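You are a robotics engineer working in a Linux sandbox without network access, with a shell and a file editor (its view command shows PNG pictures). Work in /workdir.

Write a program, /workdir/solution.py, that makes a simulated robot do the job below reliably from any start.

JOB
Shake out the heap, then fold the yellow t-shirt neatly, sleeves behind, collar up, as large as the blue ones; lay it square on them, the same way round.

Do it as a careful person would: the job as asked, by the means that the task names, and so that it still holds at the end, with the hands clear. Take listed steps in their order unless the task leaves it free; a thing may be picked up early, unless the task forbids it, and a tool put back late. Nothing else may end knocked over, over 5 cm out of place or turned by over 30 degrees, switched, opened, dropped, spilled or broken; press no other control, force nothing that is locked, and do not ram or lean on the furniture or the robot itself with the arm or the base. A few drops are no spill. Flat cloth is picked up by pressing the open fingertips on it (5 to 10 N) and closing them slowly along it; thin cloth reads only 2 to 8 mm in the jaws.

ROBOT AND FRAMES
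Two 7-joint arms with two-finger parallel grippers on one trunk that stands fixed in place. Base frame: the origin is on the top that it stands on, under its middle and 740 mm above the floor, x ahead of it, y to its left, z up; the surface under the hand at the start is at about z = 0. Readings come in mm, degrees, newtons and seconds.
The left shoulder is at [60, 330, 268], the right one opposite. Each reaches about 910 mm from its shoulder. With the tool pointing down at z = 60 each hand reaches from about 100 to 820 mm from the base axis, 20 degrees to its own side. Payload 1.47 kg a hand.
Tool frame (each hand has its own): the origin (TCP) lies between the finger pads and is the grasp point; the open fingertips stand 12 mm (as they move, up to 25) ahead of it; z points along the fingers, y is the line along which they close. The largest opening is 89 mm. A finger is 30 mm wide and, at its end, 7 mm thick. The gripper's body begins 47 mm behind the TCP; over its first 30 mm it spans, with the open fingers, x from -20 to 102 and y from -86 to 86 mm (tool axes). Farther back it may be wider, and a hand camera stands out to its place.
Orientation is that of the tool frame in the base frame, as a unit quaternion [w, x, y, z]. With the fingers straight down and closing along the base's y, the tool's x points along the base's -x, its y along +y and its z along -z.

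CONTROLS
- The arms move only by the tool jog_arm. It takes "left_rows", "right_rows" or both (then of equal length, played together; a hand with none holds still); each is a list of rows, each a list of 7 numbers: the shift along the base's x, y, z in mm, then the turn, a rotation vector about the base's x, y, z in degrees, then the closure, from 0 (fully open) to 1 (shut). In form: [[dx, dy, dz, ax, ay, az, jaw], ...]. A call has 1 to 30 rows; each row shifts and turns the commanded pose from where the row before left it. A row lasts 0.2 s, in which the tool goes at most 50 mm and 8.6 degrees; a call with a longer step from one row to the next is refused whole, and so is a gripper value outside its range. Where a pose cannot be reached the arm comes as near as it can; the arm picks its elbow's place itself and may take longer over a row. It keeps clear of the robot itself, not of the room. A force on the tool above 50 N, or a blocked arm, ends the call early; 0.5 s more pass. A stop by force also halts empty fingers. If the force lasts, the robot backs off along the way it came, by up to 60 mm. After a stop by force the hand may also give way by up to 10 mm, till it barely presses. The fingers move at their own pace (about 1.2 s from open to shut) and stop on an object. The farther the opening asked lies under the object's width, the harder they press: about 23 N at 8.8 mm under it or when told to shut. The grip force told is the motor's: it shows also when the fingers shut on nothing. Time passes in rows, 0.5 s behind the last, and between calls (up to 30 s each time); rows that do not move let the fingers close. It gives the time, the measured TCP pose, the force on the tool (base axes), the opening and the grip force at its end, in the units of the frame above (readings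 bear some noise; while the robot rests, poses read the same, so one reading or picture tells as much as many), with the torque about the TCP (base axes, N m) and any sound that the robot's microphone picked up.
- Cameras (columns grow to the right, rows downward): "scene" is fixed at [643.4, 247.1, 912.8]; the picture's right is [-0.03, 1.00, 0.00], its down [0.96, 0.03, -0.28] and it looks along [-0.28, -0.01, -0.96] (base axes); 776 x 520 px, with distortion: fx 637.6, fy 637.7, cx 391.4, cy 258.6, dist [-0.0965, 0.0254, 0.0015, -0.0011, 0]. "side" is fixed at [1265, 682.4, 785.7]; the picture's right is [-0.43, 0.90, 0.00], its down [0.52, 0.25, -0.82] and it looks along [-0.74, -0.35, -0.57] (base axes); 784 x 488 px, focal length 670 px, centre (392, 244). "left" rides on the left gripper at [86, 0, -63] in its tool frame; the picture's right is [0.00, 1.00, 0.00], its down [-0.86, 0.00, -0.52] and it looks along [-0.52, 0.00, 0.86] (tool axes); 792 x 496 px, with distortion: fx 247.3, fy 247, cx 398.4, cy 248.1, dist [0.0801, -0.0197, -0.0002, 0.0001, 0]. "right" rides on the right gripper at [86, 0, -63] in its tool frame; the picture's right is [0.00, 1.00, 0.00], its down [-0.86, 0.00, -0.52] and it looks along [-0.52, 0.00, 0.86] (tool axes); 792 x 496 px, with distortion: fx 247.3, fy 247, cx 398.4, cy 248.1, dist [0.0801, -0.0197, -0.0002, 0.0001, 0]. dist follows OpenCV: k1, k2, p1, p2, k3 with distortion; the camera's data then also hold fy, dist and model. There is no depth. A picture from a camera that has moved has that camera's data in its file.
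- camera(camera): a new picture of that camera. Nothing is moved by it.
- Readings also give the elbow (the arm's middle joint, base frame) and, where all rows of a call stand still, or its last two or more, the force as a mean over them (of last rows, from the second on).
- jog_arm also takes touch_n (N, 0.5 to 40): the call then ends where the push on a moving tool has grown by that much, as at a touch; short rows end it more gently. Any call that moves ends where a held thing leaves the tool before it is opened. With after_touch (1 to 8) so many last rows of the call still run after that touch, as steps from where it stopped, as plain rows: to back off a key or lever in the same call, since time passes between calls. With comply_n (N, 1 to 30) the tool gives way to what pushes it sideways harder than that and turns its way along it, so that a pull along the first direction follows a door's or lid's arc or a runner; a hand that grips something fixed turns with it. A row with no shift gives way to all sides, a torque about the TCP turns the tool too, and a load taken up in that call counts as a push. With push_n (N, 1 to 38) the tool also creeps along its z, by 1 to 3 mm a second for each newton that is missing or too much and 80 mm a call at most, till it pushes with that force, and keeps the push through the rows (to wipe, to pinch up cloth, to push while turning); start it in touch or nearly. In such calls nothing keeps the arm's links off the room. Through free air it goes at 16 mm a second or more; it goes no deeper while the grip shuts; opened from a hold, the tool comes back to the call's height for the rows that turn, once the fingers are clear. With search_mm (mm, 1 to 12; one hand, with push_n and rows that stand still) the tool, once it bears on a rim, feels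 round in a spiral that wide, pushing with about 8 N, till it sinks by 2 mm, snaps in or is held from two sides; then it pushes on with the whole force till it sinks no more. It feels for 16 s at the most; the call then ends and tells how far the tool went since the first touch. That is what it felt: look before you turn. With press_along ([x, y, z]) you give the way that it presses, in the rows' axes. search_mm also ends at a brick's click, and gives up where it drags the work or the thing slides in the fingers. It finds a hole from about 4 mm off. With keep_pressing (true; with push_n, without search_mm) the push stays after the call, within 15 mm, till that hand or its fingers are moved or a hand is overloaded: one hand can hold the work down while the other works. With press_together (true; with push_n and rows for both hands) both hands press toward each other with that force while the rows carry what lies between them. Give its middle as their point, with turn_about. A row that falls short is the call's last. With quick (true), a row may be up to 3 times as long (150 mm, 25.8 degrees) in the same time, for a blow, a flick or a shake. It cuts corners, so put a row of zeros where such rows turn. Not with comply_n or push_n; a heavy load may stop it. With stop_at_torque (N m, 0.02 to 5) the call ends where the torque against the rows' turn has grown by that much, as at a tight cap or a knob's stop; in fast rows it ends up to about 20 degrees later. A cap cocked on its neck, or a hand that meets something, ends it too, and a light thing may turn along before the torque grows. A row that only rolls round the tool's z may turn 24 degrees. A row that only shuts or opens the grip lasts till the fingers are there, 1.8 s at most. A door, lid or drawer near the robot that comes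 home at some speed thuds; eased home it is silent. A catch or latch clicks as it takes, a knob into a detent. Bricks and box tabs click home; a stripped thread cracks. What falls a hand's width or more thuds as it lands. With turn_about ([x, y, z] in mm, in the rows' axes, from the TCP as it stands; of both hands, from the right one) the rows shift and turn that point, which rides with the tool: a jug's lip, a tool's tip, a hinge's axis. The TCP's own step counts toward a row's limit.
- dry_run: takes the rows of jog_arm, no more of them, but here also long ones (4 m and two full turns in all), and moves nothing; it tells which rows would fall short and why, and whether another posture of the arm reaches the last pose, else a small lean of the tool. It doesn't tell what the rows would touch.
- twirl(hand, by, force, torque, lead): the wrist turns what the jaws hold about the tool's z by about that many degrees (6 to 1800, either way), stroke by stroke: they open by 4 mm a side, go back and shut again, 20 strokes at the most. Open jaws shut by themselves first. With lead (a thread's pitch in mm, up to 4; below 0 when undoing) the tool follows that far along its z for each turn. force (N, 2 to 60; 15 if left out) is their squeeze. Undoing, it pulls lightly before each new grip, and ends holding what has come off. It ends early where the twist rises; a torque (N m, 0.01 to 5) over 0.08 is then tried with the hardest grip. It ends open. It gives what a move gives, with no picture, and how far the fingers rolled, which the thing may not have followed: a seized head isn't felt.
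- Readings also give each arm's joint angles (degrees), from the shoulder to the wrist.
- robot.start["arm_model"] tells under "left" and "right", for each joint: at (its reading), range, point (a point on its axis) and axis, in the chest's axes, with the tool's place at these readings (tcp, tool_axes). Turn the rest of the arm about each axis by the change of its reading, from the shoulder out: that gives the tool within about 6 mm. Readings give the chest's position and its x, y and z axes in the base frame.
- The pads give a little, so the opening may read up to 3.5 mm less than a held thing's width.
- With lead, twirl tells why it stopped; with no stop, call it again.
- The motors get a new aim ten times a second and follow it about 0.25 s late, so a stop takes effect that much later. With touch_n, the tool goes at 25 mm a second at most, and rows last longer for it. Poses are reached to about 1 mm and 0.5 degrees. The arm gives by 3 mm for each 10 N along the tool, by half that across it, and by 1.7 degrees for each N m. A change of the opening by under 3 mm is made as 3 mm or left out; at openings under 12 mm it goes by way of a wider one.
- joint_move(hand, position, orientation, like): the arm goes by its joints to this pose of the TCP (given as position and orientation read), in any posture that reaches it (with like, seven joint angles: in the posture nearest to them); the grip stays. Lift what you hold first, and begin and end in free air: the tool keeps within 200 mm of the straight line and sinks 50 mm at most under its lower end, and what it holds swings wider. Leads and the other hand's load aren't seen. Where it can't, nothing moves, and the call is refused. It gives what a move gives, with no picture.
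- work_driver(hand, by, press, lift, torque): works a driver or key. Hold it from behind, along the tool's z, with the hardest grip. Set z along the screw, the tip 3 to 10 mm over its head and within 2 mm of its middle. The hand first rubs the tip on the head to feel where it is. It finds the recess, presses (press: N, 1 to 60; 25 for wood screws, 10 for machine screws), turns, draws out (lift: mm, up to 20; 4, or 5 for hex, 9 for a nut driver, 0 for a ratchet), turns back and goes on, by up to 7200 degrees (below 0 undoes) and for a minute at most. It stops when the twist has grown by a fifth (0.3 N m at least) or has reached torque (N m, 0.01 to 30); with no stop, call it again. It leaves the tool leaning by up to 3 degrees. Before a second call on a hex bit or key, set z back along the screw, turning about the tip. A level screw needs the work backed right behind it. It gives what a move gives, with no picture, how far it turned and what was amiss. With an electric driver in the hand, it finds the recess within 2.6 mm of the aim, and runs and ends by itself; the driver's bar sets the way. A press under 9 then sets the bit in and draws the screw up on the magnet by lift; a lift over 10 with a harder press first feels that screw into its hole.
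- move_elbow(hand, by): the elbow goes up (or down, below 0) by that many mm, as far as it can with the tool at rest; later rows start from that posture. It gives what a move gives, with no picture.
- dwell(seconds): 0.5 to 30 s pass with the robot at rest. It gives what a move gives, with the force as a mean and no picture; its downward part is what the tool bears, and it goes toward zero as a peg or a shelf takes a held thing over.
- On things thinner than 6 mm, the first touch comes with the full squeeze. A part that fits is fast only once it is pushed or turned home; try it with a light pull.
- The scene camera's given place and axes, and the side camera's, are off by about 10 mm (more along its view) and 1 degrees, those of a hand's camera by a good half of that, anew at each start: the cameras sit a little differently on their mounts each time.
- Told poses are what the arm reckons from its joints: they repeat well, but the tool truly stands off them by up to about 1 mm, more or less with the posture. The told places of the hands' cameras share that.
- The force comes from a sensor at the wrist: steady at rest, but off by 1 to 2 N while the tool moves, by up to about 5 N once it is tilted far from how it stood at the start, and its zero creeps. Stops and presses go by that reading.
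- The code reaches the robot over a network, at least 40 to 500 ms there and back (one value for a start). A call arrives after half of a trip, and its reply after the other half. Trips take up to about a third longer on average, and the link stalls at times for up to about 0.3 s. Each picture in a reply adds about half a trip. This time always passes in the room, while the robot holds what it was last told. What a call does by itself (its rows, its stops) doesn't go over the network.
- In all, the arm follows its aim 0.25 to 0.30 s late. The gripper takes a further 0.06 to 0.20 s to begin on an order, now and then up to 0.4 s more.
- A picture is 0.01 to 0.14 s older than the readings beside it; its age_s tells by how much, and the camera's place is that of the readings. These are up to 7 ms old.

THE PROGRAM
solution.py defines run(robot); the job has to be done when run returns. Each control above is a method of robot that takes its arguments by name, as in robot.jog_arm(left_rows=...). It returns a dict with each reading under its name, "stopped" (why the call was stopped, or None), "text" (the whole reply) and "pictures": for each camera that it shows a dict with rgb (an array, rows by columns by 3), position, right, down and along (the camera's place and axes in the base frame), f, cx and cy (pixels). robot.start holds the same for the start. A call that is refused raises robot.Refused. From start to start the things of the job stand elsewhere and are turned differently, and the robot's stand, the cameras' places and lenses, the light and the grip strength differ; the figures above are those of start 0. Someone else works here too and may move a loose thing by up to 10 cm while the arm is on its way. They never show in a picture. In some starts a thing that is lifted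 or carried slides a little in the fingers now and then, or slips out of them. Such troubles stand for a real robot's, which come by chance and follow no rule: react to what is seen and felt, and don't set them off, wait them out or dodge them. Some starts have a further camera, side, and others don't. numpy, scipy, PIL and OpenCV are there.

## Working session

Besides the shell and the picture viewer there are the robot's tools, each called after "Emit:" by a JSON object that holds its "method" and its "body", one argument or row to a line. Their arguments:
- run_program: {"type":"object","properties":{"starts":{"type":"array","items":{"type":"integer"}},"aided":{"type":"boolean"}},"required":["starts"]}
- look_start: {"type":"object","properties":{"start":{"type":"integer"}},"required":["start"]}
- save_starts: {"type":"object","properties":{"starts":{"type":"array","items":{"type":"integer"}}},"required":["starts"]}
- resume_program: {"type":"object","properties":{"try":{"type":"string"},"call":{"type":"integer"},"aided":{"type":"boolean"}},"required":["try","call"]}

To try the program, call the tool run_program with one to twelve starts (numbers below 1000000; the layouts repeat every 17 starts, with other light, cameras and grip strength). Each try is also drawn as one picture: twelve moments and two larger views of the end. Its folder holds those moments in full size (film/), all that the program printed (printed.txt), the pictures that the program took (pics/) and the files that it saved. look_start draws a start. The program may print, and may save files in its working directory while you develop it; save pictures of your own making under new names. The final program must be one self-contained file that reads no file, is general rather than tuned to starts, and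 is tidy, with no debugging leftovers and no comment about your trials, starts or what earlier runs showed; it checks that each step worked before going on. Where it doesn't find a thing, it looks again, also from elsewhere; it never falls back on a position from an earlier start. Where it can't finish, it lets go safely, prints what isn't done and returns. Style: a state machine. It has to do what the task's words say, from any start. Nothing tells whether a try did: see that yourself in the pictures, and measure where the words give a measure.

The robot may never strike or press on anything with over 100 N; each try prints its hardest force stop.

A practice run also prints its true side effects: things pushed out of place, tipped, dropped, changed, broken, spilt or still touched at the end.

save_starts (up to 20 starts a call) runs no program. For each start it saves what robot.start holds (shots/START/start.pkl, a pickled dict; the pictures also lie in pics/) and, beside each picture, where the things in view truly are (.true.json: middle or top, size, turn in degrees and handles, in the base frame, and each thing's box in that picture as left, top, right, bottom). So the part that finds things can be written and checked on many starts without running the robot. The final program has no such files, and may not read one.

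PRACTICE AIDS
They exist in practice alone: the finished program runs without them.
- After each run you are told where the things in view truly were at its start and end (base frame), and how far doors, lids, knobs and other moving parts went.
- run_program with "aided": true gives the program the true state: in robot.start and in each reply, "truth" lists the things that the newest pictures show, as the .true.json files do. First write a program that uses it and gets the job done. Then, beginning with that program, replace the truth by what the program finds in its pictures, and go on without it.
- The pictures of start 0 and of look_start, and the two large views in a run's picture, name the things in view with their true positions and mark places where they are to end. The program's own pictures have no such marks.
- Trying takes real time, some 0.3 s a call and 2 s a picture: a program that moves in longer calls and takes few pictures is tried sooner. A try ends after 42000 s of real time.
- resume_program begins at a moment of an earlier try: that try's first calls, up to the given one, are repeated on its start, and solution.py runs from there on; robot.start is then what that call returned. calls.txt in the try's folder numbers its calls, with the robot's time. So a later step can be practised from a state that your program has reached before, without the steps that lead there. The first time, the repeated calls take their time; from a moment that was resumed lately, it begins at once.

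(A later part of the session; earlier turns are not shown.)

```bash
cd /workdir; export OPENBLAS_NUM_THREADS=1; cat dev/why.py; grep -c "REHEARSE FAILED" runs/031*/printed.txt; grep -h "REHEARSE" runs/031_start1{06,09,10,11,13,16}/printed.txt | cut -c1-90
```

```text
import sys; sys.path.insert(0,'/workdir/dev')
from land import *
def why(c,least=2.0):
    pl=c.planner; out=[]; cen={}
    for h in c.hands:
        arm=pl.arms[h]; q=c.postures[h]; cen[h]=ce=arm.spheres(q); room=pl.room.gaps(ce)[:,4:]
        own=sphere_gaps(ce[:,WRIST:],RADII[WRIST:],ce[:,:SHOULDER+1],RADII[:SHOULDER+1])+5
        sp=np.degrees(np.minimum(q-arm.limits[:,0],arm.limits[:,1]-q)); sp[:,3]=np.minimum(sp[:,3],(np.degrees(q[:,3])-STRAIGHT_ELBOW)/2)
        m=np.array([norm(arm.pose(q[k:k+1])[0][0]-c.poses(s)[h][0]) for k,s in enumerate(c.stages)])
        for n,v,o,f in(('room',room,4,lambda g:(40-g)/9),('own',own,WRIST,lambda g:(40-g)/9),('joint',sp,1,lambda g:(10-g)/2.5),('miss',-m[:,None],0,lambda g:-g/3-1)):
            k,j=np.unravel_index(v.argmin(),v.shape)
            if f(v.min())>least: out.append(f'{h[0]} {n}#{j+o} {v.min():.0f} @{c.stages[k]:.1f}')
    if len(c.hands)==2:
        g=sphere_gaps(cen['left'],RADII,cen['right'],RADII); k,j=np.unravel_index(g.argmin(),g.shape)
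        if (40-g.min())/9>least: out.append(f'pair#{j} {g.min():.0f} @{c.stages[k]:.1f}')
        l,r=cen['left'],cen['right']; cloth=l[...,-1:,:2]+np.linspace(0,1,6)[:,None]*(r-l)[...,-1:,:2]; g=sphere_gaps(cloth,-20,pl.posts[:,:2],pl.posts[:,2]); k,j=np.unravel_index(g.argmin(),g.shape)
        if (40-g.min())/9>least: out.append(f'cloth {g.min():.0f} @{c.stages[k]:.1f}')
    return 'strain %.1f cost %.0f '%(c.strain,c.cost)+', '.join(out)
if __name__=='__main__':
    i=int(sys.argv[1]); h=handler(i); c=Carrier(h,SIZE); pile=h.room.pile; x,y,a=PACK[i]; p=Box([x,y,0],a,(208,230)); o=drawn(p.corners())
    pol=Course.polish
    def polish(s,*a):
        b=s.cost; t=time.time(); r=pol(s,*a); print('    draft %.0f ->'%b,why(s),'%.1fs'%(time.time()-t),flush=True); return r
    Course.polish=polish
    for short,turn in eval(sys.argv[2]):
        g=Box(pile.origin+short*heading(pile.angle+turn/2),pile.angle+turn,p.size); print(short,turn,g.origin.round(),[(round(float(w[0])),list(w[1])) for w in h.hands_for(c.edge_grips(o,p)[::8])])
        l=c.lift(o,p,g)
        if l: describe(l)
runs/031_start106/printed.txt:1
runs/031_start109/printed.txt:0
runs/031_start110/printed.txt:0
runs/031_start111/printed.txt:0
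runs/031_start113/printed.txt:1
runs/031_start116/printed.txt:19
  REHEARSE FAILED the arms cannot fold the side in where the shirt lies 3s
  REHEARSE [257, 165] 276 folding -8.2 23s
  REHEARSE [264, 182] 273 folding -6.6 19s
  REHEARSE [602, -6] 216 folding -3.0 10s
  REHEARSE [325, 518] 324 folding -6.5 9s
  REHEARSE [607, -103] 204 folding -3.6 9s
  REHEARSE [631, -103] 200 folding 13.5 9s
  REHEARSE FAILED the arms cannot fold the shirt in half where it lies 6s
  REHEARSE [264, 412] 348 folding -2.7 9s
  REHEARSE [271, 474] 339 folding 3.7 9s
  REHEARSE [282, 464] 334 folding 3.4 8s
  REHEARSE FAILED the arms cannot fold the side in where the shirt lies 2s
  REHEARSE FAILED the arms cannot fold the side in where the shirt lies 2s
  REHEARSE FAILED the arms cannot fold the side in where the shirt lies 3s
  REHEARSE FAILED the arms cannot fold the side in where the shirt lies 8s
  REHEARSE FAILED the arms cannot fold the side in where the shirt lies 1s
  REHEARSE FAILED the shirt does not lie on the bare table 1s
  REHEARSE FAILED the shirt does not lie on the bare table 1s
  REHEARSE FAILED the arms cannot fold the side in where the shirt lies 5s
  REHEARSE FAILED the shirt does not lie on the bare table 1s
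  REHEARSE FAILED the shirt does not lie on the bare table 1s
  REHEARSE FAILED the shirt does not lie on the bare table 1s
  REHEARSE FAILED the shirt does not lie on the bare table 1s
  REHEARSE FAILED the shirt does not lie on the bare table 1s
  REHEARSE FAILED the shirt does not lie on the bare table 1s
  REHEARSE FAILED the shirt does not lie on the bare table 1s
  REHEARSE FAILED the shirt does not lie on the bare table 1s
  REHEARSE FAILED the shirt does not lie on the bare table 1s
  REHEARSE FAILED the shirt does not lie on the bare table 1s
  REHEARSE FAILED the shirt does not lie on the bare table 1s
```

```bash
cd /workdir; export OPENBLAS_NUM_THREADS=1; sed -i 's/q=hit(z); m=ok&(s.pile.outside(q)<0)/q=hit(z); m=ok\&(Box(s.pile.origin,s.pile.angle,s.pile.size-ROUNDING+3).outside(q)<0)/' dev/mock.py; sed -i 's/^from land import \*/from spots import */; s/sp\[:,3\]=np.minimum(sp\[:,3\],(np.degrees(q\[:,3\])-STRAIGHT_ELBOW)\/2)/sp[:,3]=np.minimum(np.degrees(arm.limits[3,1]-q[:,3]),1.75+sp[:,3]\/2)/; s/RADII\[:SHOULDER+1\])+5/RADII[:SHOULDER+1])-OWN_MARGIN/' dev/why.py
cat > /tmp/s6.py <<'EOF'
import sys; sys.path.insert(0,'/workdir/dev')
from why import *
i=int(sys.argv[1]); h=handler(i); room=h.room; folder,carrier=Folder(h,SIZE),Carrier(h,SIZE)
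pol=Course.polish; log=[]
def polish(s,*a):
    r=pol(s,*a); log.append((s.strain,why(s),R1(np.degrees([s.postures[k][len(s.stages)//4,3] for k in s.hands])))); return r
R1=lambda v:np.round(v).astype(int).tolist()
Course.polish=polish
for x,y,a in eval(sys.argv[2]):
    frame=Frame([x,y,0],a); line=folder.width/2; folds={1:line,-1:line}; t=time.time(); log.clear()
    try: c,packet=folder.half(drawn(frame.at(pattern(folds))),frame); print((x,y,a),'OK',why(c),'%.0fs'%(time.time()-t),flush=True)
    except NoWay: print((x,y,a),'NO',[l[1] for l in sorted(log)[:2]],'%.0fs'%(time.time()-t),flush=True)
EOF
python /tmp/s6.py 7 "[(603,-82,201),(620,-100,200),(640,-110,195),(610,-10,216),(630,0,220),(214,199,285),(230,190,276),(257,165,276),(264,182,268),(192,-12,329),(200,160,280)]" > /tmp/o14.txt & (python /tmp/s6.py 14 "[(221,198,272),(185,205,288),(115,-262,36),(130,-280,48),(412,-219,120),(128,-268,60)]"; python /tmp/s6.py 15 "[(219,-199,88),(156,260,288),(113,260,312),(128,236,300),(304,197,252)]") > /tmp/o15.txt; wait; cat /tmp/o14.txt; echo; cat /tmp/o15.txt
```

```text
(603, -82, 201) OK strain 2.7 cost 16  3s
(620, -100, 200) OK strain 1.7 cost 13  3s
(640, -110, 195) OK strain 4.2 cost 9 l room#24 22 @8.0 2s
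(610, -10, 216) OK strain 9.5 cost 34 l room#23 12 @8.0 4s
(630, 0, 220) NO ['strain 15.7 cost 188 r room#23 5 @8.0, pair#15 4 @8.0', 'strain 15.8 cost 77 l room#23 4 @8.0'] 6s
(214, 199, 285) OK strain 3.5 cost 13  5s
(230, 190, 276) NO ['strain 16.0 cost 43 l joint#4 0 @6.0', 'strain 16.0 cost 75 l joint#4 0 @8.0, pair#23 13 @1.0'] 6s
(257, 165, 276) OK strain 0.2 cost 7  5s
(264, 182, 268) NO ['strain 11.7 cost 32 pair#24 9 @1.0', 'strain 21.0 cost 76 pair#23 -1 @0.5'] 7s
(192, -12, 329) OK strain 6.3 cost 29 r room#26 17 @8.0, r joint#4 4 @8.0 2s
(200, 160, 280) OK strain 2.9 cost 19  8s

(221, 198, 272) NO ['strain 18.1 cost 114 l own#25 19 @8.0, l joint#4 0 @8.0, pair#23 2 @1.0', 'strain 18.1 cost 75 pair#24 2 @1.0'] 9s
(185, 205, 288) OK strain 3.9 cost 17  4s
(115, -262, 36) OK strain 2.9 cost 12  2s
(130, -280, 48) OK strain 1.2 cost 8  2s
(412, -219, 120) OK strain 2.7 cost 12  2s
(128, -268, 60) OK strain 1.1 cost 9  2s
(219, -199, 88) NO ['strain 18.4 cost 110 r own#25 16 @8.0, r joint#4 0 @8.0, pair#0 1 @1.0', 'strain 18.4 cost 71 r own#24 21 @8.0, pair#0 1 @1.0'] 8s
(156, 260, 288) NO ['strain 16.0 cost 107 l joint#7 0 @5.0, r joint#4 5 @1.0, pair#0 15 @8.0', 'strain 16.5 cost 73 l own#27 3 @8.0'] 8s
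(113, 260, 312) OK strain 2.5 cost 18  2s
(128, 236, 300) OK strain 1.7 cost 14  2s
(304, 197, 252) OK strain 2.5 cost 25  4s
```

```bash
cd /workdir; export OPENBLAS_NUM_THREADS=1; cat > /tmp/s7.py <<'EOF'
import sys; sys.path.insert(0,'/workdir/dev')
from why import *
import lib
pol=Course.polish; log=[]
def polish(s,*a):
    r=pol(s,*a); log.append((s.strain,why(s))); return r
Course.polish=polish
def half(folder,outline,frame,slant,play,stroke,swing,loose):
    top=473; crease=min(top-244,top/2)-17; targets={}
    for side in (1,-1):
        outward=heading(frame.angle-slant*side)
        grip=Grip(outline.tip(frame.at((side*107,top-25)),heading(frame.angle-45*side))+6*UP,outward,13,play)
        out,up=frame.local(grip.held); targets[grip]=frame.at((out,2*crease-up))+22*UP,68,10*side*frame.side
    def design(grips,hand,yaw):
        keys=fold_keys(grips[hand],yaw,h.bases[hand],*targets[grips[hand]])
        d=keys[-2].position-keys[-3].position; keys[-2].position=keys[-3].position+d*stroke/28; keys[-1].position=keys[-1].position-d*(1-stroke/28)
        for k in keys:
            if np.any(k.loose): k.loose=np.add(k.loose,(loose,loose,swing))
        return keys
    for _,grips in h.hands_for(list(targets)):
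        c=h.plan(grips,functools.partial(design,grips))
        if c: return c
for i,L in eval(sys.argv[1]):
  h=handler(i); room=h.room; folder=Folder(h,SIZE)
  for x,y,a in L:
    frame=Frame([x,y,0],a); line=folder.width/2; folds={1:line,-1:line}; print(i,(x,y,a))
    for alt in ((45,15,6,0,0),(45,40,6,25,0),(45,40,6,25,20)):
        t=time.time(); log.clear(); c=half(folder,drawn(frame.at(pattern(folds))),frame,*alt)
        print('   ',alt,'OK '+why(c) if c else 'NO '+sorted(log)[0][1],'%.0fs'%(time.time()-t),flush=True)
EOF
python /tmp/s7.py "[(7,[(630,0,220),(230,190,276),(264,182,268),(610,-10,216)])]" > /tmp/o14.txt & python /tmp/s7.py "[(14,[(221,198,272)]),(15,[(219,-199,88),(156,260,288)])]" > /tmp/o15.txt; wait; cat /tmp/o14.txt; echo; cat /tmp/o15.txt
```

```text
7 (630, 0, 220)
    (45, 15, 6, 0, 0) OK strain 4.4 cost 10 l room#23 21 @8.0 4s
    (45, 40, 6, 25, 0) OK strain 0.1 cost 4  2s
    (45, 40, 6, 25, 20) OK strain 0.1 cost 2  2s
7 (230, 190, 276)
    (45, 15, 6, 0, 0) OK strain 1.1 cost 12  6s
    (45, 40, 6, 25, 0) OK strain 0.8 cost 10  6s
    (45, 40, 6, 25, 20) OK strain 1.4 cost 8  5s
7 (264, 182, 268)
    (45, 15, 6, 0, 0) NO strain 11.7 cost 31 pair#24 9 @1.0 9s
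    (45, 40, 6, 25, 0) OK strain 0.5 cost 10  3s
    (45, 40, 6, 25, 20) OK strain 0.5 cost 5  2s
7 (610, -10, 216)
    (45, 15, 6, 0, 0) OK strain 2.2 cost 8  2s
    (45, 40, 6, 25, 0) OK strain 0.1 cost 5  1s
    (45, 40, 6, 25, 20) OK strain 0.1 cost 3  1s

14 (221, 198, 272)
    (45, 15, 6, 0, 0) NO strain 18.1 cost 132 l own#24 14 @8.0, l joint#4 0 @8.0, pair#23 2 @1.0 9s
    (45, 40, 6, 25, 0) OK strain 5.5 cost 19 pair#24 19 @1.0 6s
    (45, 40, 6, 25, 20) OK strain 1.3 cost 5  3s
15 (219, -199, 88)
    (45, 15, 6, 0, 0) NO strain 18.4 cost 65 pair#0 1 @1.0 9s
    (45, 40, 6, 25, 0) OK strain 3.6 cost 28  6s
    (45, 40, 6, 25, 20) OK strain 1.6 cost 9  2s
15 (156, 260, 288)
    (45, 15, 6, 0, 0) OK strain 5.0 cost 26 l room#11 20 @8.8, r joint#4 5 @1.0, pair#0 21 @8.0 4s
    (45, 40, 6, 25, 0) OK strain 8.0 cost 30 l room#19 15 @6.5, l own#27 15 @8.0 7s
    (45, 40, 6, 25, 20) OK strain 4.5 cost 12 l own#27 21 @8.0 9s
```

```bash
cd /workdir; export OPENBLAS_NUM_THREADS=1; cat > /tmp/e3.py <<'EOF'
import sys; sys.path.insert(0,'/workdir/dev')
from ed import edit
edit('src/f_plans.py',
('def fold_keys(grip, yaw, base, target, highest, pull):','def fold_keys(grip, yaw, base, stroke, target, highest, pull):'),
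('ahead, base, 15 + abs(twist) / 9)','ahead, base, 15 + abs(twist) / 9, stroke)'),
('''        """The course that takes one grip or two to their targets, or None."""
        for _, grips in self.handler.hands_for(list(targets)):
            course = self.handler.plan(grips, lambda hand, yaw: fold_keys(
                grips[hand], yaw, self.handler.bases[hand], *targets[grips[hand]]))
            if course:
                return course
        return None
''','''        """The course that takes one grip or two to their targets, or None.
        Where the arms are cramped, the jaws may turn farther and stroke less."""
        for licence, (_, grips) in itertools.product((0, 25), self.handler.hands_for(list(targets))):
            course = self.handler.plan(grips, lambda hand, yaw: fold_keys(
                grips[hand], yaw, self.handler.bases[hand], STROKE - 0.6 * licence, *targets[grips[hand]]), licence)
            if course:
                return course
        return None
'''),
('course.makeshift = abs(shift) / 6','course.makeshift += abs(shift) / 6'))
edit('src/e_moves.py',
('''    def plan(self, grips, design):
        """The best course that begins with these grips, or None.
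        The design gives the keys after the pinch from a hand's name and its yaw there."""
''','''    def plan(self, grips, design, licence=0):
        """The best course that begins with these grips, or None. The design gives the keys after the pinch
        from a hand's name and its yaw there. The jaws may swing by a licence more than the keys allow."""
'''),
('Course(self.planner, lean_apart(keys)).draft()','Course(self.planner, lean_apart(keys), licence).draft()'))
edit('src/b_arm.py',
('    def __init__(self, planner, keys):\n','    def __init__(self, planner, keys, licence):\n'),
('lambda key: key.loose, Key.frame))','lambda key: np.add(key.loose, licence * UP * np.any(key.loose)), Key.frame))'),
('self.makeshift = 0.0    # how much worse its grips are than those first wished for','self.makeshift = licence / 4    # how much worse its grips are than those first wished for'))
EOF
python /tmp/e3.py;  ( (FLAT=1 B1=1 ELL=10 MOST=7 timeout 280 dev/mk.sh 9; FLAT=1 B1=1 ELL=10 MOST=7 timeout 280 dev/mk.sh 13) &  (FLAT=1 B1=1 ELL=10 MOST=7 timeout 280 dev/mk.sh 7; FLAT=1 B1=1 ELL=10 MOST=7 timeout 280 dev/mk.sh 0); wait); for i in 9 13 7 0; do grep -v "NECK\|AIM\|profile\|PINCH\|^[a-z]" /tmp/mock_$i.txt | cut -c1-250 ; done
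```

```text
=== MOCK 9
  REHEARSE [613, -98] 204 folding -5.5 21s
  PILE [-159.8  117.9    0. ] 63.0 [220.9 250.3] 
  SEE 1 area 173684 open 1 flat 1 face 1 [ 0.2  0.2  0.   0.  -0.2] ([594, -112], 201)  clock 46
  REHEARSE [594, -112] 200 folding -1.9 7s
  FOLDS {1: 100} FOLD_SIDE [594, -112] 200.7 
  TAKE 10 keys strain 0.0 cost 2 l[524, 35, 4]>[563, -69, 13] lean 6 r[186, 1, 6]>[286, -265, 19] lean 10
  FOLDS {1: 104, -1: 97} FOLD_SIDE [603, -106] 200.8 
  TAKE 10 keys strain 0.0 cost 2 l[645, -261, 11]>[605, -155, 16] lean 32 r[372, -459, 6]>[270, -192, 30] lean 11
  FOLDS {1: 103, -1: 86} FOLD_HALF [603, -110] 199.9 
  TAKE 10 keys strain 3.6 cost 15 l[155, -179, 8]>[611, -26, 29] lean 9 r[200, -332, 14]>[668, -163, 27] lean 31
  TROUBLE 'the folded shirt is not neat: sticking out'
  PACKET at [759.4 103.6] turn -41.1 size [222.4 257.7] want [220.9 250.3] misfit 817 {'size': 0.33, 'sticking out': 1.37, 'corners': 0.88, 'creases': 0.01, 'collar': 0.26} own [ 563.7 -136.5] 21.8 pile [-159.4  117.7] 62.9 clock 85
  HOLD one sure 0.62  spot [635, -247] 168 side 1 keep 0 lift 1 strain 0.0 cost 1 r[491, -248, 8]>[601, -239, 10] lean 7 2s
  SEE 6 area 54972 open 0 flat 0 face 0 [] None  clock 100
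  HOLD HS sure 0.07  spot [191, -356] 36 side -1 keep 0 lift 1 strain 1.6 cost 5 l[325, -167, 7]>[84, -150, 10] lean 6 r[532, -354, 7]>[354, -522, 11] lean 7 5s
  STRETCH span 346 2s
  SEE 7 area 111264 open 0 flat 0 face 0 [] None  clock 119
  HOLD AA sure 0.76  spot [591, 8] 216 side 1 keep 0 lift 1 strain 2.2 cost 7 l[175, -149, 8]>[474, 108, 11] lean 7 r[435, -114, 7]>[650, -134, 10] lean 6 6s
  STRETCH span 308 1s
  SEE 8 area 149948 open 1 flat 0 face 1 [1.6 0.1 1.5 0.5 2. ] ([214, -250], 33)  clock 139
  HOLD swap sure 1.00  spot [357, 69] 252 side 1 keep -1 lift 1 strain 1.1 cost 10 l[148, -105, 4]>[196, 85, 13] lean 6 r[307, -356, 9]>[496, -13, 10] lean 22 6s
  STRETCH span 338 0s
  SEE 9 area 102584 open 0 flat 0 face 0 [] None  clock 157
  HOLD HH sure 1.00  spot [570, -14] 216 side 1 keep 1 lift 1 strain 0.5 cost 11 l[504, 40, 6]>[449, 93, 16] lean 10 r[224, 101, 3]>[634, -162, 10] lean 6 13s
Not done: the yellow shirt does not lie folded on the pile. Stopped while shaking the shirt out: the shirt has been handled 7 times.
=== END 9 extent [ 327.7 -108.7] [737.5 258.7] sim 291 s, real 186 s
=== MOCK 13
  REHEARSE [546, 39] 216 folding -7.8 17s
  PILE [-271.4  166.     0. ] 29.4 [214.2 243.2] 
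  SEE 1 area 178168 open 1 flat 1 face 1 [ 0.4  0.4 -0.  -0.  -0.6] ([553, 32], 213)  clock 40
  REHEARSE [553, 32] 213 folding -7.0 21s
  FOLDS {1: 97} FOLD_SIDE [553, 32] 213.2 
  TAKE 10 keys strain 0.3 cost 3 l[453, 164, 6]>[521, 61, 13] lean 12 r[128, 56, 7]>[291, -192, 17] lean 16
  FOLDS {1: 91, -1: 103} FOLD_SIDE [558, 28] 214.4 
  TAKE 10 keys strain 0.0 cost 0 r[612, -129, 4]>[547, -34, 12] lean 6
  FOLDS {1: 90, -1: 103} FOLD_SIDE [559, 31] 214.6 
  TAKE 10 keys strain 0.0 cost 1 r[387, -346, 7]>[271, -177, 30] lean 14
  FOLDS {1: 90, -1: 103} FOLD_SIDE [554, 31] 214.5 
  TAKE 10 keys strain 0.0 cost 0 r[560, -107, 4]>[546, -88, 15] lean 6
  FOLDS {1: 89, -1: 103} FOLD_SIDE [556, 34] 214.6 
  TAKE 10 keys strain 0.0 cost 0 l[602, -78, 5]>[589, -58, 16] lean 7
  FOLDS {1: 89, -1: 119} FOLD_HALF [553, 34] 214.9 
  TAKE 10 keys strain 1.5 cost 12 l[139, -167, 9]>[544, 85, 28] lean 10 r[226, -289, 14]>[612, -36, 30] lean 31
  TROUBLE 'the folded shirt is not neat: size'
  PACKET at [557.4 584.2] turn -0.4 size [243.3 256.2] want [214.2 243.2] misfit 591 {'size': 1.32, 'sticking out': 0.72, 'corners': 1.14, 'creases': 0.07, 'collar': 0.25} own [511.9 -31.8] 29.1 pile [-270.9  166.2] 29.5 clock 121
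  HOLD one sure 0.58  spot [525, -152] 144 side 1 keep 0 lift 1 strain 0.1 cost 1 r[473, -168, 7]>[497, -131, 10] lean 6 2s
  SEE 9 area 69412 open 0 flat 0 face 0 [] None  clock 135
  HOLD one sure 0.89  spot [525, -152] 144 side 1 keep 0 lift 1 strain 0.1 cost 1 r[167, 9, 8]>[497, -131, 10] lean 8 3s
Not done: the yellow shirt does not lie folded on the pile. Stopped while shaking the shirt out: the shirt has been handled 7 times.
=== END 13 extent [301.  292.7] [627.7 610.6] sim 257 s, real 152 s
=== MOCK 7
   MOCK clearance 6 jm {'left': (6, 14, 6, [490.0, -14.0, 280.0]), 'right': (189, 26, 189, [396.0, -504.0, 279.0])}
  REHEARSE [582, -26] 216 folding -8.0 10s
  PILE [-186.7  155.9    0. ] 51.0 [214.9 243.6] 
  SEE 1 area 166456 open 1 flat 1 face 1 [ 0.4 -0.2  0.1  0.1  0.5] ([581, -28], 211)  clock 29
  REHEARSE [581, -28] 211 folding -8.0 8s
  FOLDS {1: 97} FOLD_SIDE [581, -28] 211.4 
  TAKE 10 keys strain 0.1 cost 2 l[483, 97, 4]>[540, 4, 12] lean 6 r[162, 2, 6]>[308, -236, 17] lean 11
  FOLDS {1: 90, -1: 105} FOLD_SIDE [582, -28] 211.1 
  TAKE 10 keys strain 0.0 cost 1 l[649, -175, 7]>[598, -91, 13] lean 16 r[423, -410, 5]>[285, -182, 29] lean 8
  FOLDS {1: 90, -1: 95} FOLD_HALF [580, -16] 213.4 
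  TAKE 10 keys strain 2.2 cost 7 l[168, -203, 10]>[573, 38, 29] lean 16 r[240, -319, 14]>[637, -69, 29] lean 30
  PACKET at [693.1 279.9] turn -20.1 size [205.3 245.5] want [214.9 243.6] misfit 724 {'size': 0.44, 'sticking out': 0.89, 'corners': 0.72, 'creases': 0.0, 'collar': 0.27} own [527.5 -66.5] 30.6 pile [-186.3  155.7] 50.7 clock 71
  TAKE 15 keys strain 1.4 cost 9 l[570, 41, 15]>[-182, 255, 65] lean 17 r[639, -80, 13]>[-93, 180, 62] lean 10
   MOCK clearance 10 jog {'left': (10, 25, 10, [579.0, 50.0, 42.0]), 'right': (69, 24, 69, [645.0, -86.0, 40.0])}
  PACKET at [ 4.3 -7.6] turn 7.8 size [233.2 242. ] want [214.9 243.6] misfit 29 {'size': 0.83, 'sticking out': 0.58, 'corners': 0.97, 'creases': 0.0, 'collar': 0.84} own [-187.7  147. ] 58.5 pile [-186.3  155.7] 50.7 clock 93
  TAKE 7 keys strain 1.0 cost 8 l[-186, 257, 54]>[-187, 253, 67] lean 11
  PACKET at [ 11.2 -12.6] turn 5.4 size [239.3 235.8] want [214.9 243.6] misfit 34 {'size': 1.11, 'sticking out': 1.12, 'corners': 0.92, 'creases': 0.0, 'collar': 1.05} own [-185.8  137.9] 56.4 pile [-186.5  154.8] 51.0 clock 105
  TAKE 7 keys strain 1.0 cost 5 l[-204, 246, 54]>[-203, 254, 66] lean 11
  TROUBLE 'the folded shirt is not neat: collar'
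  PACKET at [ 15.1 -24.8] turn 14.4 size [244.2 227.8] want [214.9 243.6] misfit 54 {'size': 1.33, 'sticking out': 0.93, 'corners': 1.41, 'creases': 0.0, 'collar': 5.43} own [-190.3  126.2] 65.7 pile [-186.6  155. ] 51.4 clock 118
  HOLD one sure 0.06  spot [434, 123] 252 side 1 keep 0 lift 1 strain 2.2 cost 18 l[-92, 171, 53]>[423, 89, 11] lean 22 10s
  SEE 9 area 76096 open 0 flat 0 face 0 [] None  clock 142
  HOLD one sure 0.23  spot [624, -111] 180 side 1 keep 0 lift 1 strain 0.0 cost 1 r[412, 77, 7]>[589, -111, 9] lean 6 2s
Not done: the yellow shirt does not lie folded on the pile. Stopped while shaking the shirt out: the shirt has been handled 7 times.
=== END 7 extent [459.2 -90.9] [757.2 349.7] sim 306 s, real 161 s
=== MOCK 0
   MOCK clearance -12 jm {'left': (-12, 13, -12, [313.0, 442.0, 337.0]), 'right': (167, 4, 167, [390.0, 29.0, 308.0])}
  REHEARSE FAILED the arms cannot fold the shirt in half where it lies 6s
  REHEARSE [263, 407] 348 folding -2.6 8s
  PILE [311.7  45.4   0. ] 125.8 [222.8 252.7] 
   MOCK clearance 7 jm {'left': (50, 12, 50, [435.0, 189.0, 270.0]), 'right': (164, 4, 164, [460.0, 151.0, 412.0])}
  SEE 1 area 174808 open 1 flat 1 face 1 [ 0.3  0.2  0.  -0.  -0.3] ([257, 421], 342)  clock 31
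  REHEARSE [257, 421] 342 folding -2.6 10s
  FOLDS {1: 101} FOLD_SIDE [257, 421] 342.0 
  TAKE 10 keys strain 2.4 cost 18 l[219, 262, 9]>[253, 367, 19] lean 21 r[505, 77, 4]>[593, 347, 22] lean 6
  FOLDS {1: 91, -1: 112} FOLD_SIDE [252, 424] 342.4 
  TAKE 10 keys strain 0.4 cost 3 l[314, 573, 6]>[284, 479, 18] lean 11
  FOLDS {1: 91, -1: 112} FOLD_SIDE [252, 427] 342.1 
  TAKE 10 keys strain 0.0 cost 0 l[645, 558, 4]>[568, 318, 25] lean 6
  FOLDS {1: 91, -1: 112} FOLD_SIDE [255, 430] 342.1 
  TAKE 10 keys strain 0.4 cost 2 l[324, 572, 6]>[297, 488, 18] lean 10
  FOLDS {1: 90, -1: 125} FOLD_HALF [251, 421] 342.7 
  TAKE 10 keys strain 5.4 cost 21 l[701, 376, 9]>[250, 522, 29] lean 13 r[662, 217, 19]>[189, 382, 35] lean 55
  GO_ON key 0 strain 5.4 (planned 5.4) dq {'l': [0, 0, 0, 0, 0, 0, 0], 'r': [0, 0, 0, 0, 0, 0, 0]} {'l': [2, 48, -23, 64, 35, 81, 92], 'r': [5, 70, 62, 86, 30, -23, -77]}
  PACKET at [218.5 312.5] turn 36.9 size [226.1 262.2] want [222.8 252.7] misfit 359 {'size': 0.43, 'sticking out': 0.84, 'corners': 0.96, 'creases': 0.01, 'collar': 0.25} own [304.8 426.6] 162.8 pile [311.3  45.3] 125.9 clock 85
  TROUBLE NoWay('the arms cannot bring the folded shirt to the pile from there')
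  HOLD HS sure 0.03  spot [284, 429] 336 side -1 keep 0 lift 1 strain 0.2 cost 3 l[442, 492, 11]>[409, 624, 13] lean 17 r[380, 325, 11]>[222, 204, 10] lean 18 3s
  GO_ON key 5 strain 0.1 (planned 0.3) dq {'l': [4, -22, 4, 32, 8, -10, -11], 'r': [3, 23, 1, -30, -2, 7, 10]} {'l': [-27, 22, 12, 92, 91, 63, -11], 'r': [47, 25, -14, 76, 8, 31, -25]}
  STRETCH span 220 1s
  SEE 8 area 76824 open 0 flat 0 face 0 [] None  clock 105
  HOLD HS sure 0.45  spot [284, 429] 336 side -1 keep 0 lift 1 strain 0.2 cost 3 l[454, 571, 9]>[409, 624, 12] lean 11 r[380, 221, 7]>[222, 204, 10] lean 6 4s
  STRETCH span 419 1s
  SEE 9 area 69516 open 0 flat 0 face 0 [] None  clock 124
  HOLD AH sure 0.19  spot [284, 429] 336 side -1 keep 0 lift 1 strain 0.1 cost 2 l[380, 561, 9]>[407, 620, 12] lean 12 r[459, 254, 7]>[224, 209, 10] lean 6 3s
Not done: the yellow shirt does not lie folded on the pile. Stopped while shaking the shirt out: the shirt has been handled 7 times.
=== END 0 extent [ 1.7 69.6] [387.8 407.9] sim 235 s, real 144 s
```

```bash
cd /workdir; export OPENBLAS_NUM_THREADS=1; cat > /tmp/s8.py <<'EOF'
import sys; sys.path.insert(0,'/workdir/dev')
from why import *
pol=Course.polish; log=[]
def polish(s,*a):
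    r=pol(s,*a); log.append((s.count,s.strain,why(s))); return r
Course.polish=polish
for i,L in eval(sys.argv[1]):
  h=handler(i); room=h.room; carrier=Carrier(h,SIZE)
  for x,y,a in L:
    p=Box([x,y,0],a,(208,242)); t=time.time(); log.clear()
    try: m=carrier.plan(drawn(p.corners()),p); print(i,(x,y,a),'lift' if m.lifted else 'draw','misfit %.0f'%carrier.misfit(m.goal),why(m.course),'%.0fs'%(time.time()-t),flush=True)
    except NoWay: print(i,(x,y,a),'NO',[(l[0],l[2]) for l in sorted(log,key=lambda l:(-l[0],l[1]))[:2]],'%.0fs'%(time.time()-t),flush=True)
EOF
python /tmp/s8.py "[(0,[(305,427,163),(330,400,165),(365,385,168),(370,415,155),(340,440,150)]),(9,[(563,-136,22),(500,-140,24),(520,-70,36),(270,60,96)]),(16,[(563,-136,22),(520,-70,36),(270,60,96)])]" > /tmp/o14.txt & python /tmp/s8.py "[(13,[(512,-32,29),(270,60,96),(250,90,108),(560,-140,20)]),(2,[(512,-32,29),(270,60,96),(560,-140,20)]),(12,[(512,-32,29),(270,60,96)]),(10,[(512,-32,29),(270,60,96)])]" > /tmp/o15.txt; wait; cat /tmp/o14.txt; echo; cat /tmp/o15.txt
```

```text
0 (305, 427, 163) NO [] 0s
0 (330, 400, 165) lift misfit 3 strain 0.4 cost 4  4s
0 (365, 385, 168) draw misfit 7 strain 1.8 cost 14  2s
0 (370, 415, 155) lift misfit 3 strain 0.4 cost 3  4s
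0 (340, 440, 150) lift misfit 3 strain 0.8 cost 4  2s
9 (563, -136, 22) lift misfit 4 strain 2.8 cost 35  5s
9 (500, -140, 24) lift misfit 4 strain 0.6 cost 6  6s
9 (520, -70, 36) lift misfit 4 strain 0.7 cost 6  5s
9 (270, 60, 96) lift misfit 4 strain 0.8 cost 8  19s
16 (563, -136, 22) lift misfit 3 strain 1.7 cost 14  10s
16 (520, -70, 36) lift misfit 3 strain 2.0 cost 14  5s
16 (270, 60, 96) lift misfit 3 strain 3.3 cost 24  18s

13 (512, -32, 29) lift misfit 4 strain 5.5 cost 35 l room#23 19 @1.0, pair#4 22 @11.5 10s
13 (270, 60, 96) lift misfit 4 strain 0.6 cost 12  15s
13 (250, 90, 108) lift misfit 4 strain 1.0 cost 13  11s
13 (560, -140, 20) lift misfit 4 strain 2.1 cost 18  11s
2 (512, -32, 29) lift misfit 4 strain 6.3 cost 35 l room#23 17 @1.0, pair#4 22 @7.5 12s
2 (270, 60, 96) lift misfit 4 strain 0.6 cost 10  19s
2 (560, -140, 20) lift misfit 4 strain 2.4 cost 18  4s
12 (512, -32, 29) lift misfit 4 strain 5.7 cost 31 l room#23 18 @1.0, r room#25 20 @11.0 11s
12 (270, 60, 96) lift misfit 4 strain 0.7 cost 9  13s
10 (512, -32, 29) lift misfit 3 strain 6.1 cost 32 l room#23 18 @1.0 11s
10 (270, 60, 96) lift misfit 3 strain 2.6 cost 16  15s
```

```bash
cd /workdir; export OPENBLAS_NUM_THREADS=1; cat solution.py; cp -r src /tmp/src_037; (B1=1 ELL=10 MOST=20 nohup nice -n 19 dev/mk.sh 14:1 15:1 14:2 15:2 14:3 15:3 > /dev/null 2>&1 &)
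```

```text
import sys; sys.path.insert(0,'/workdir/dev')
from b1 import run
```

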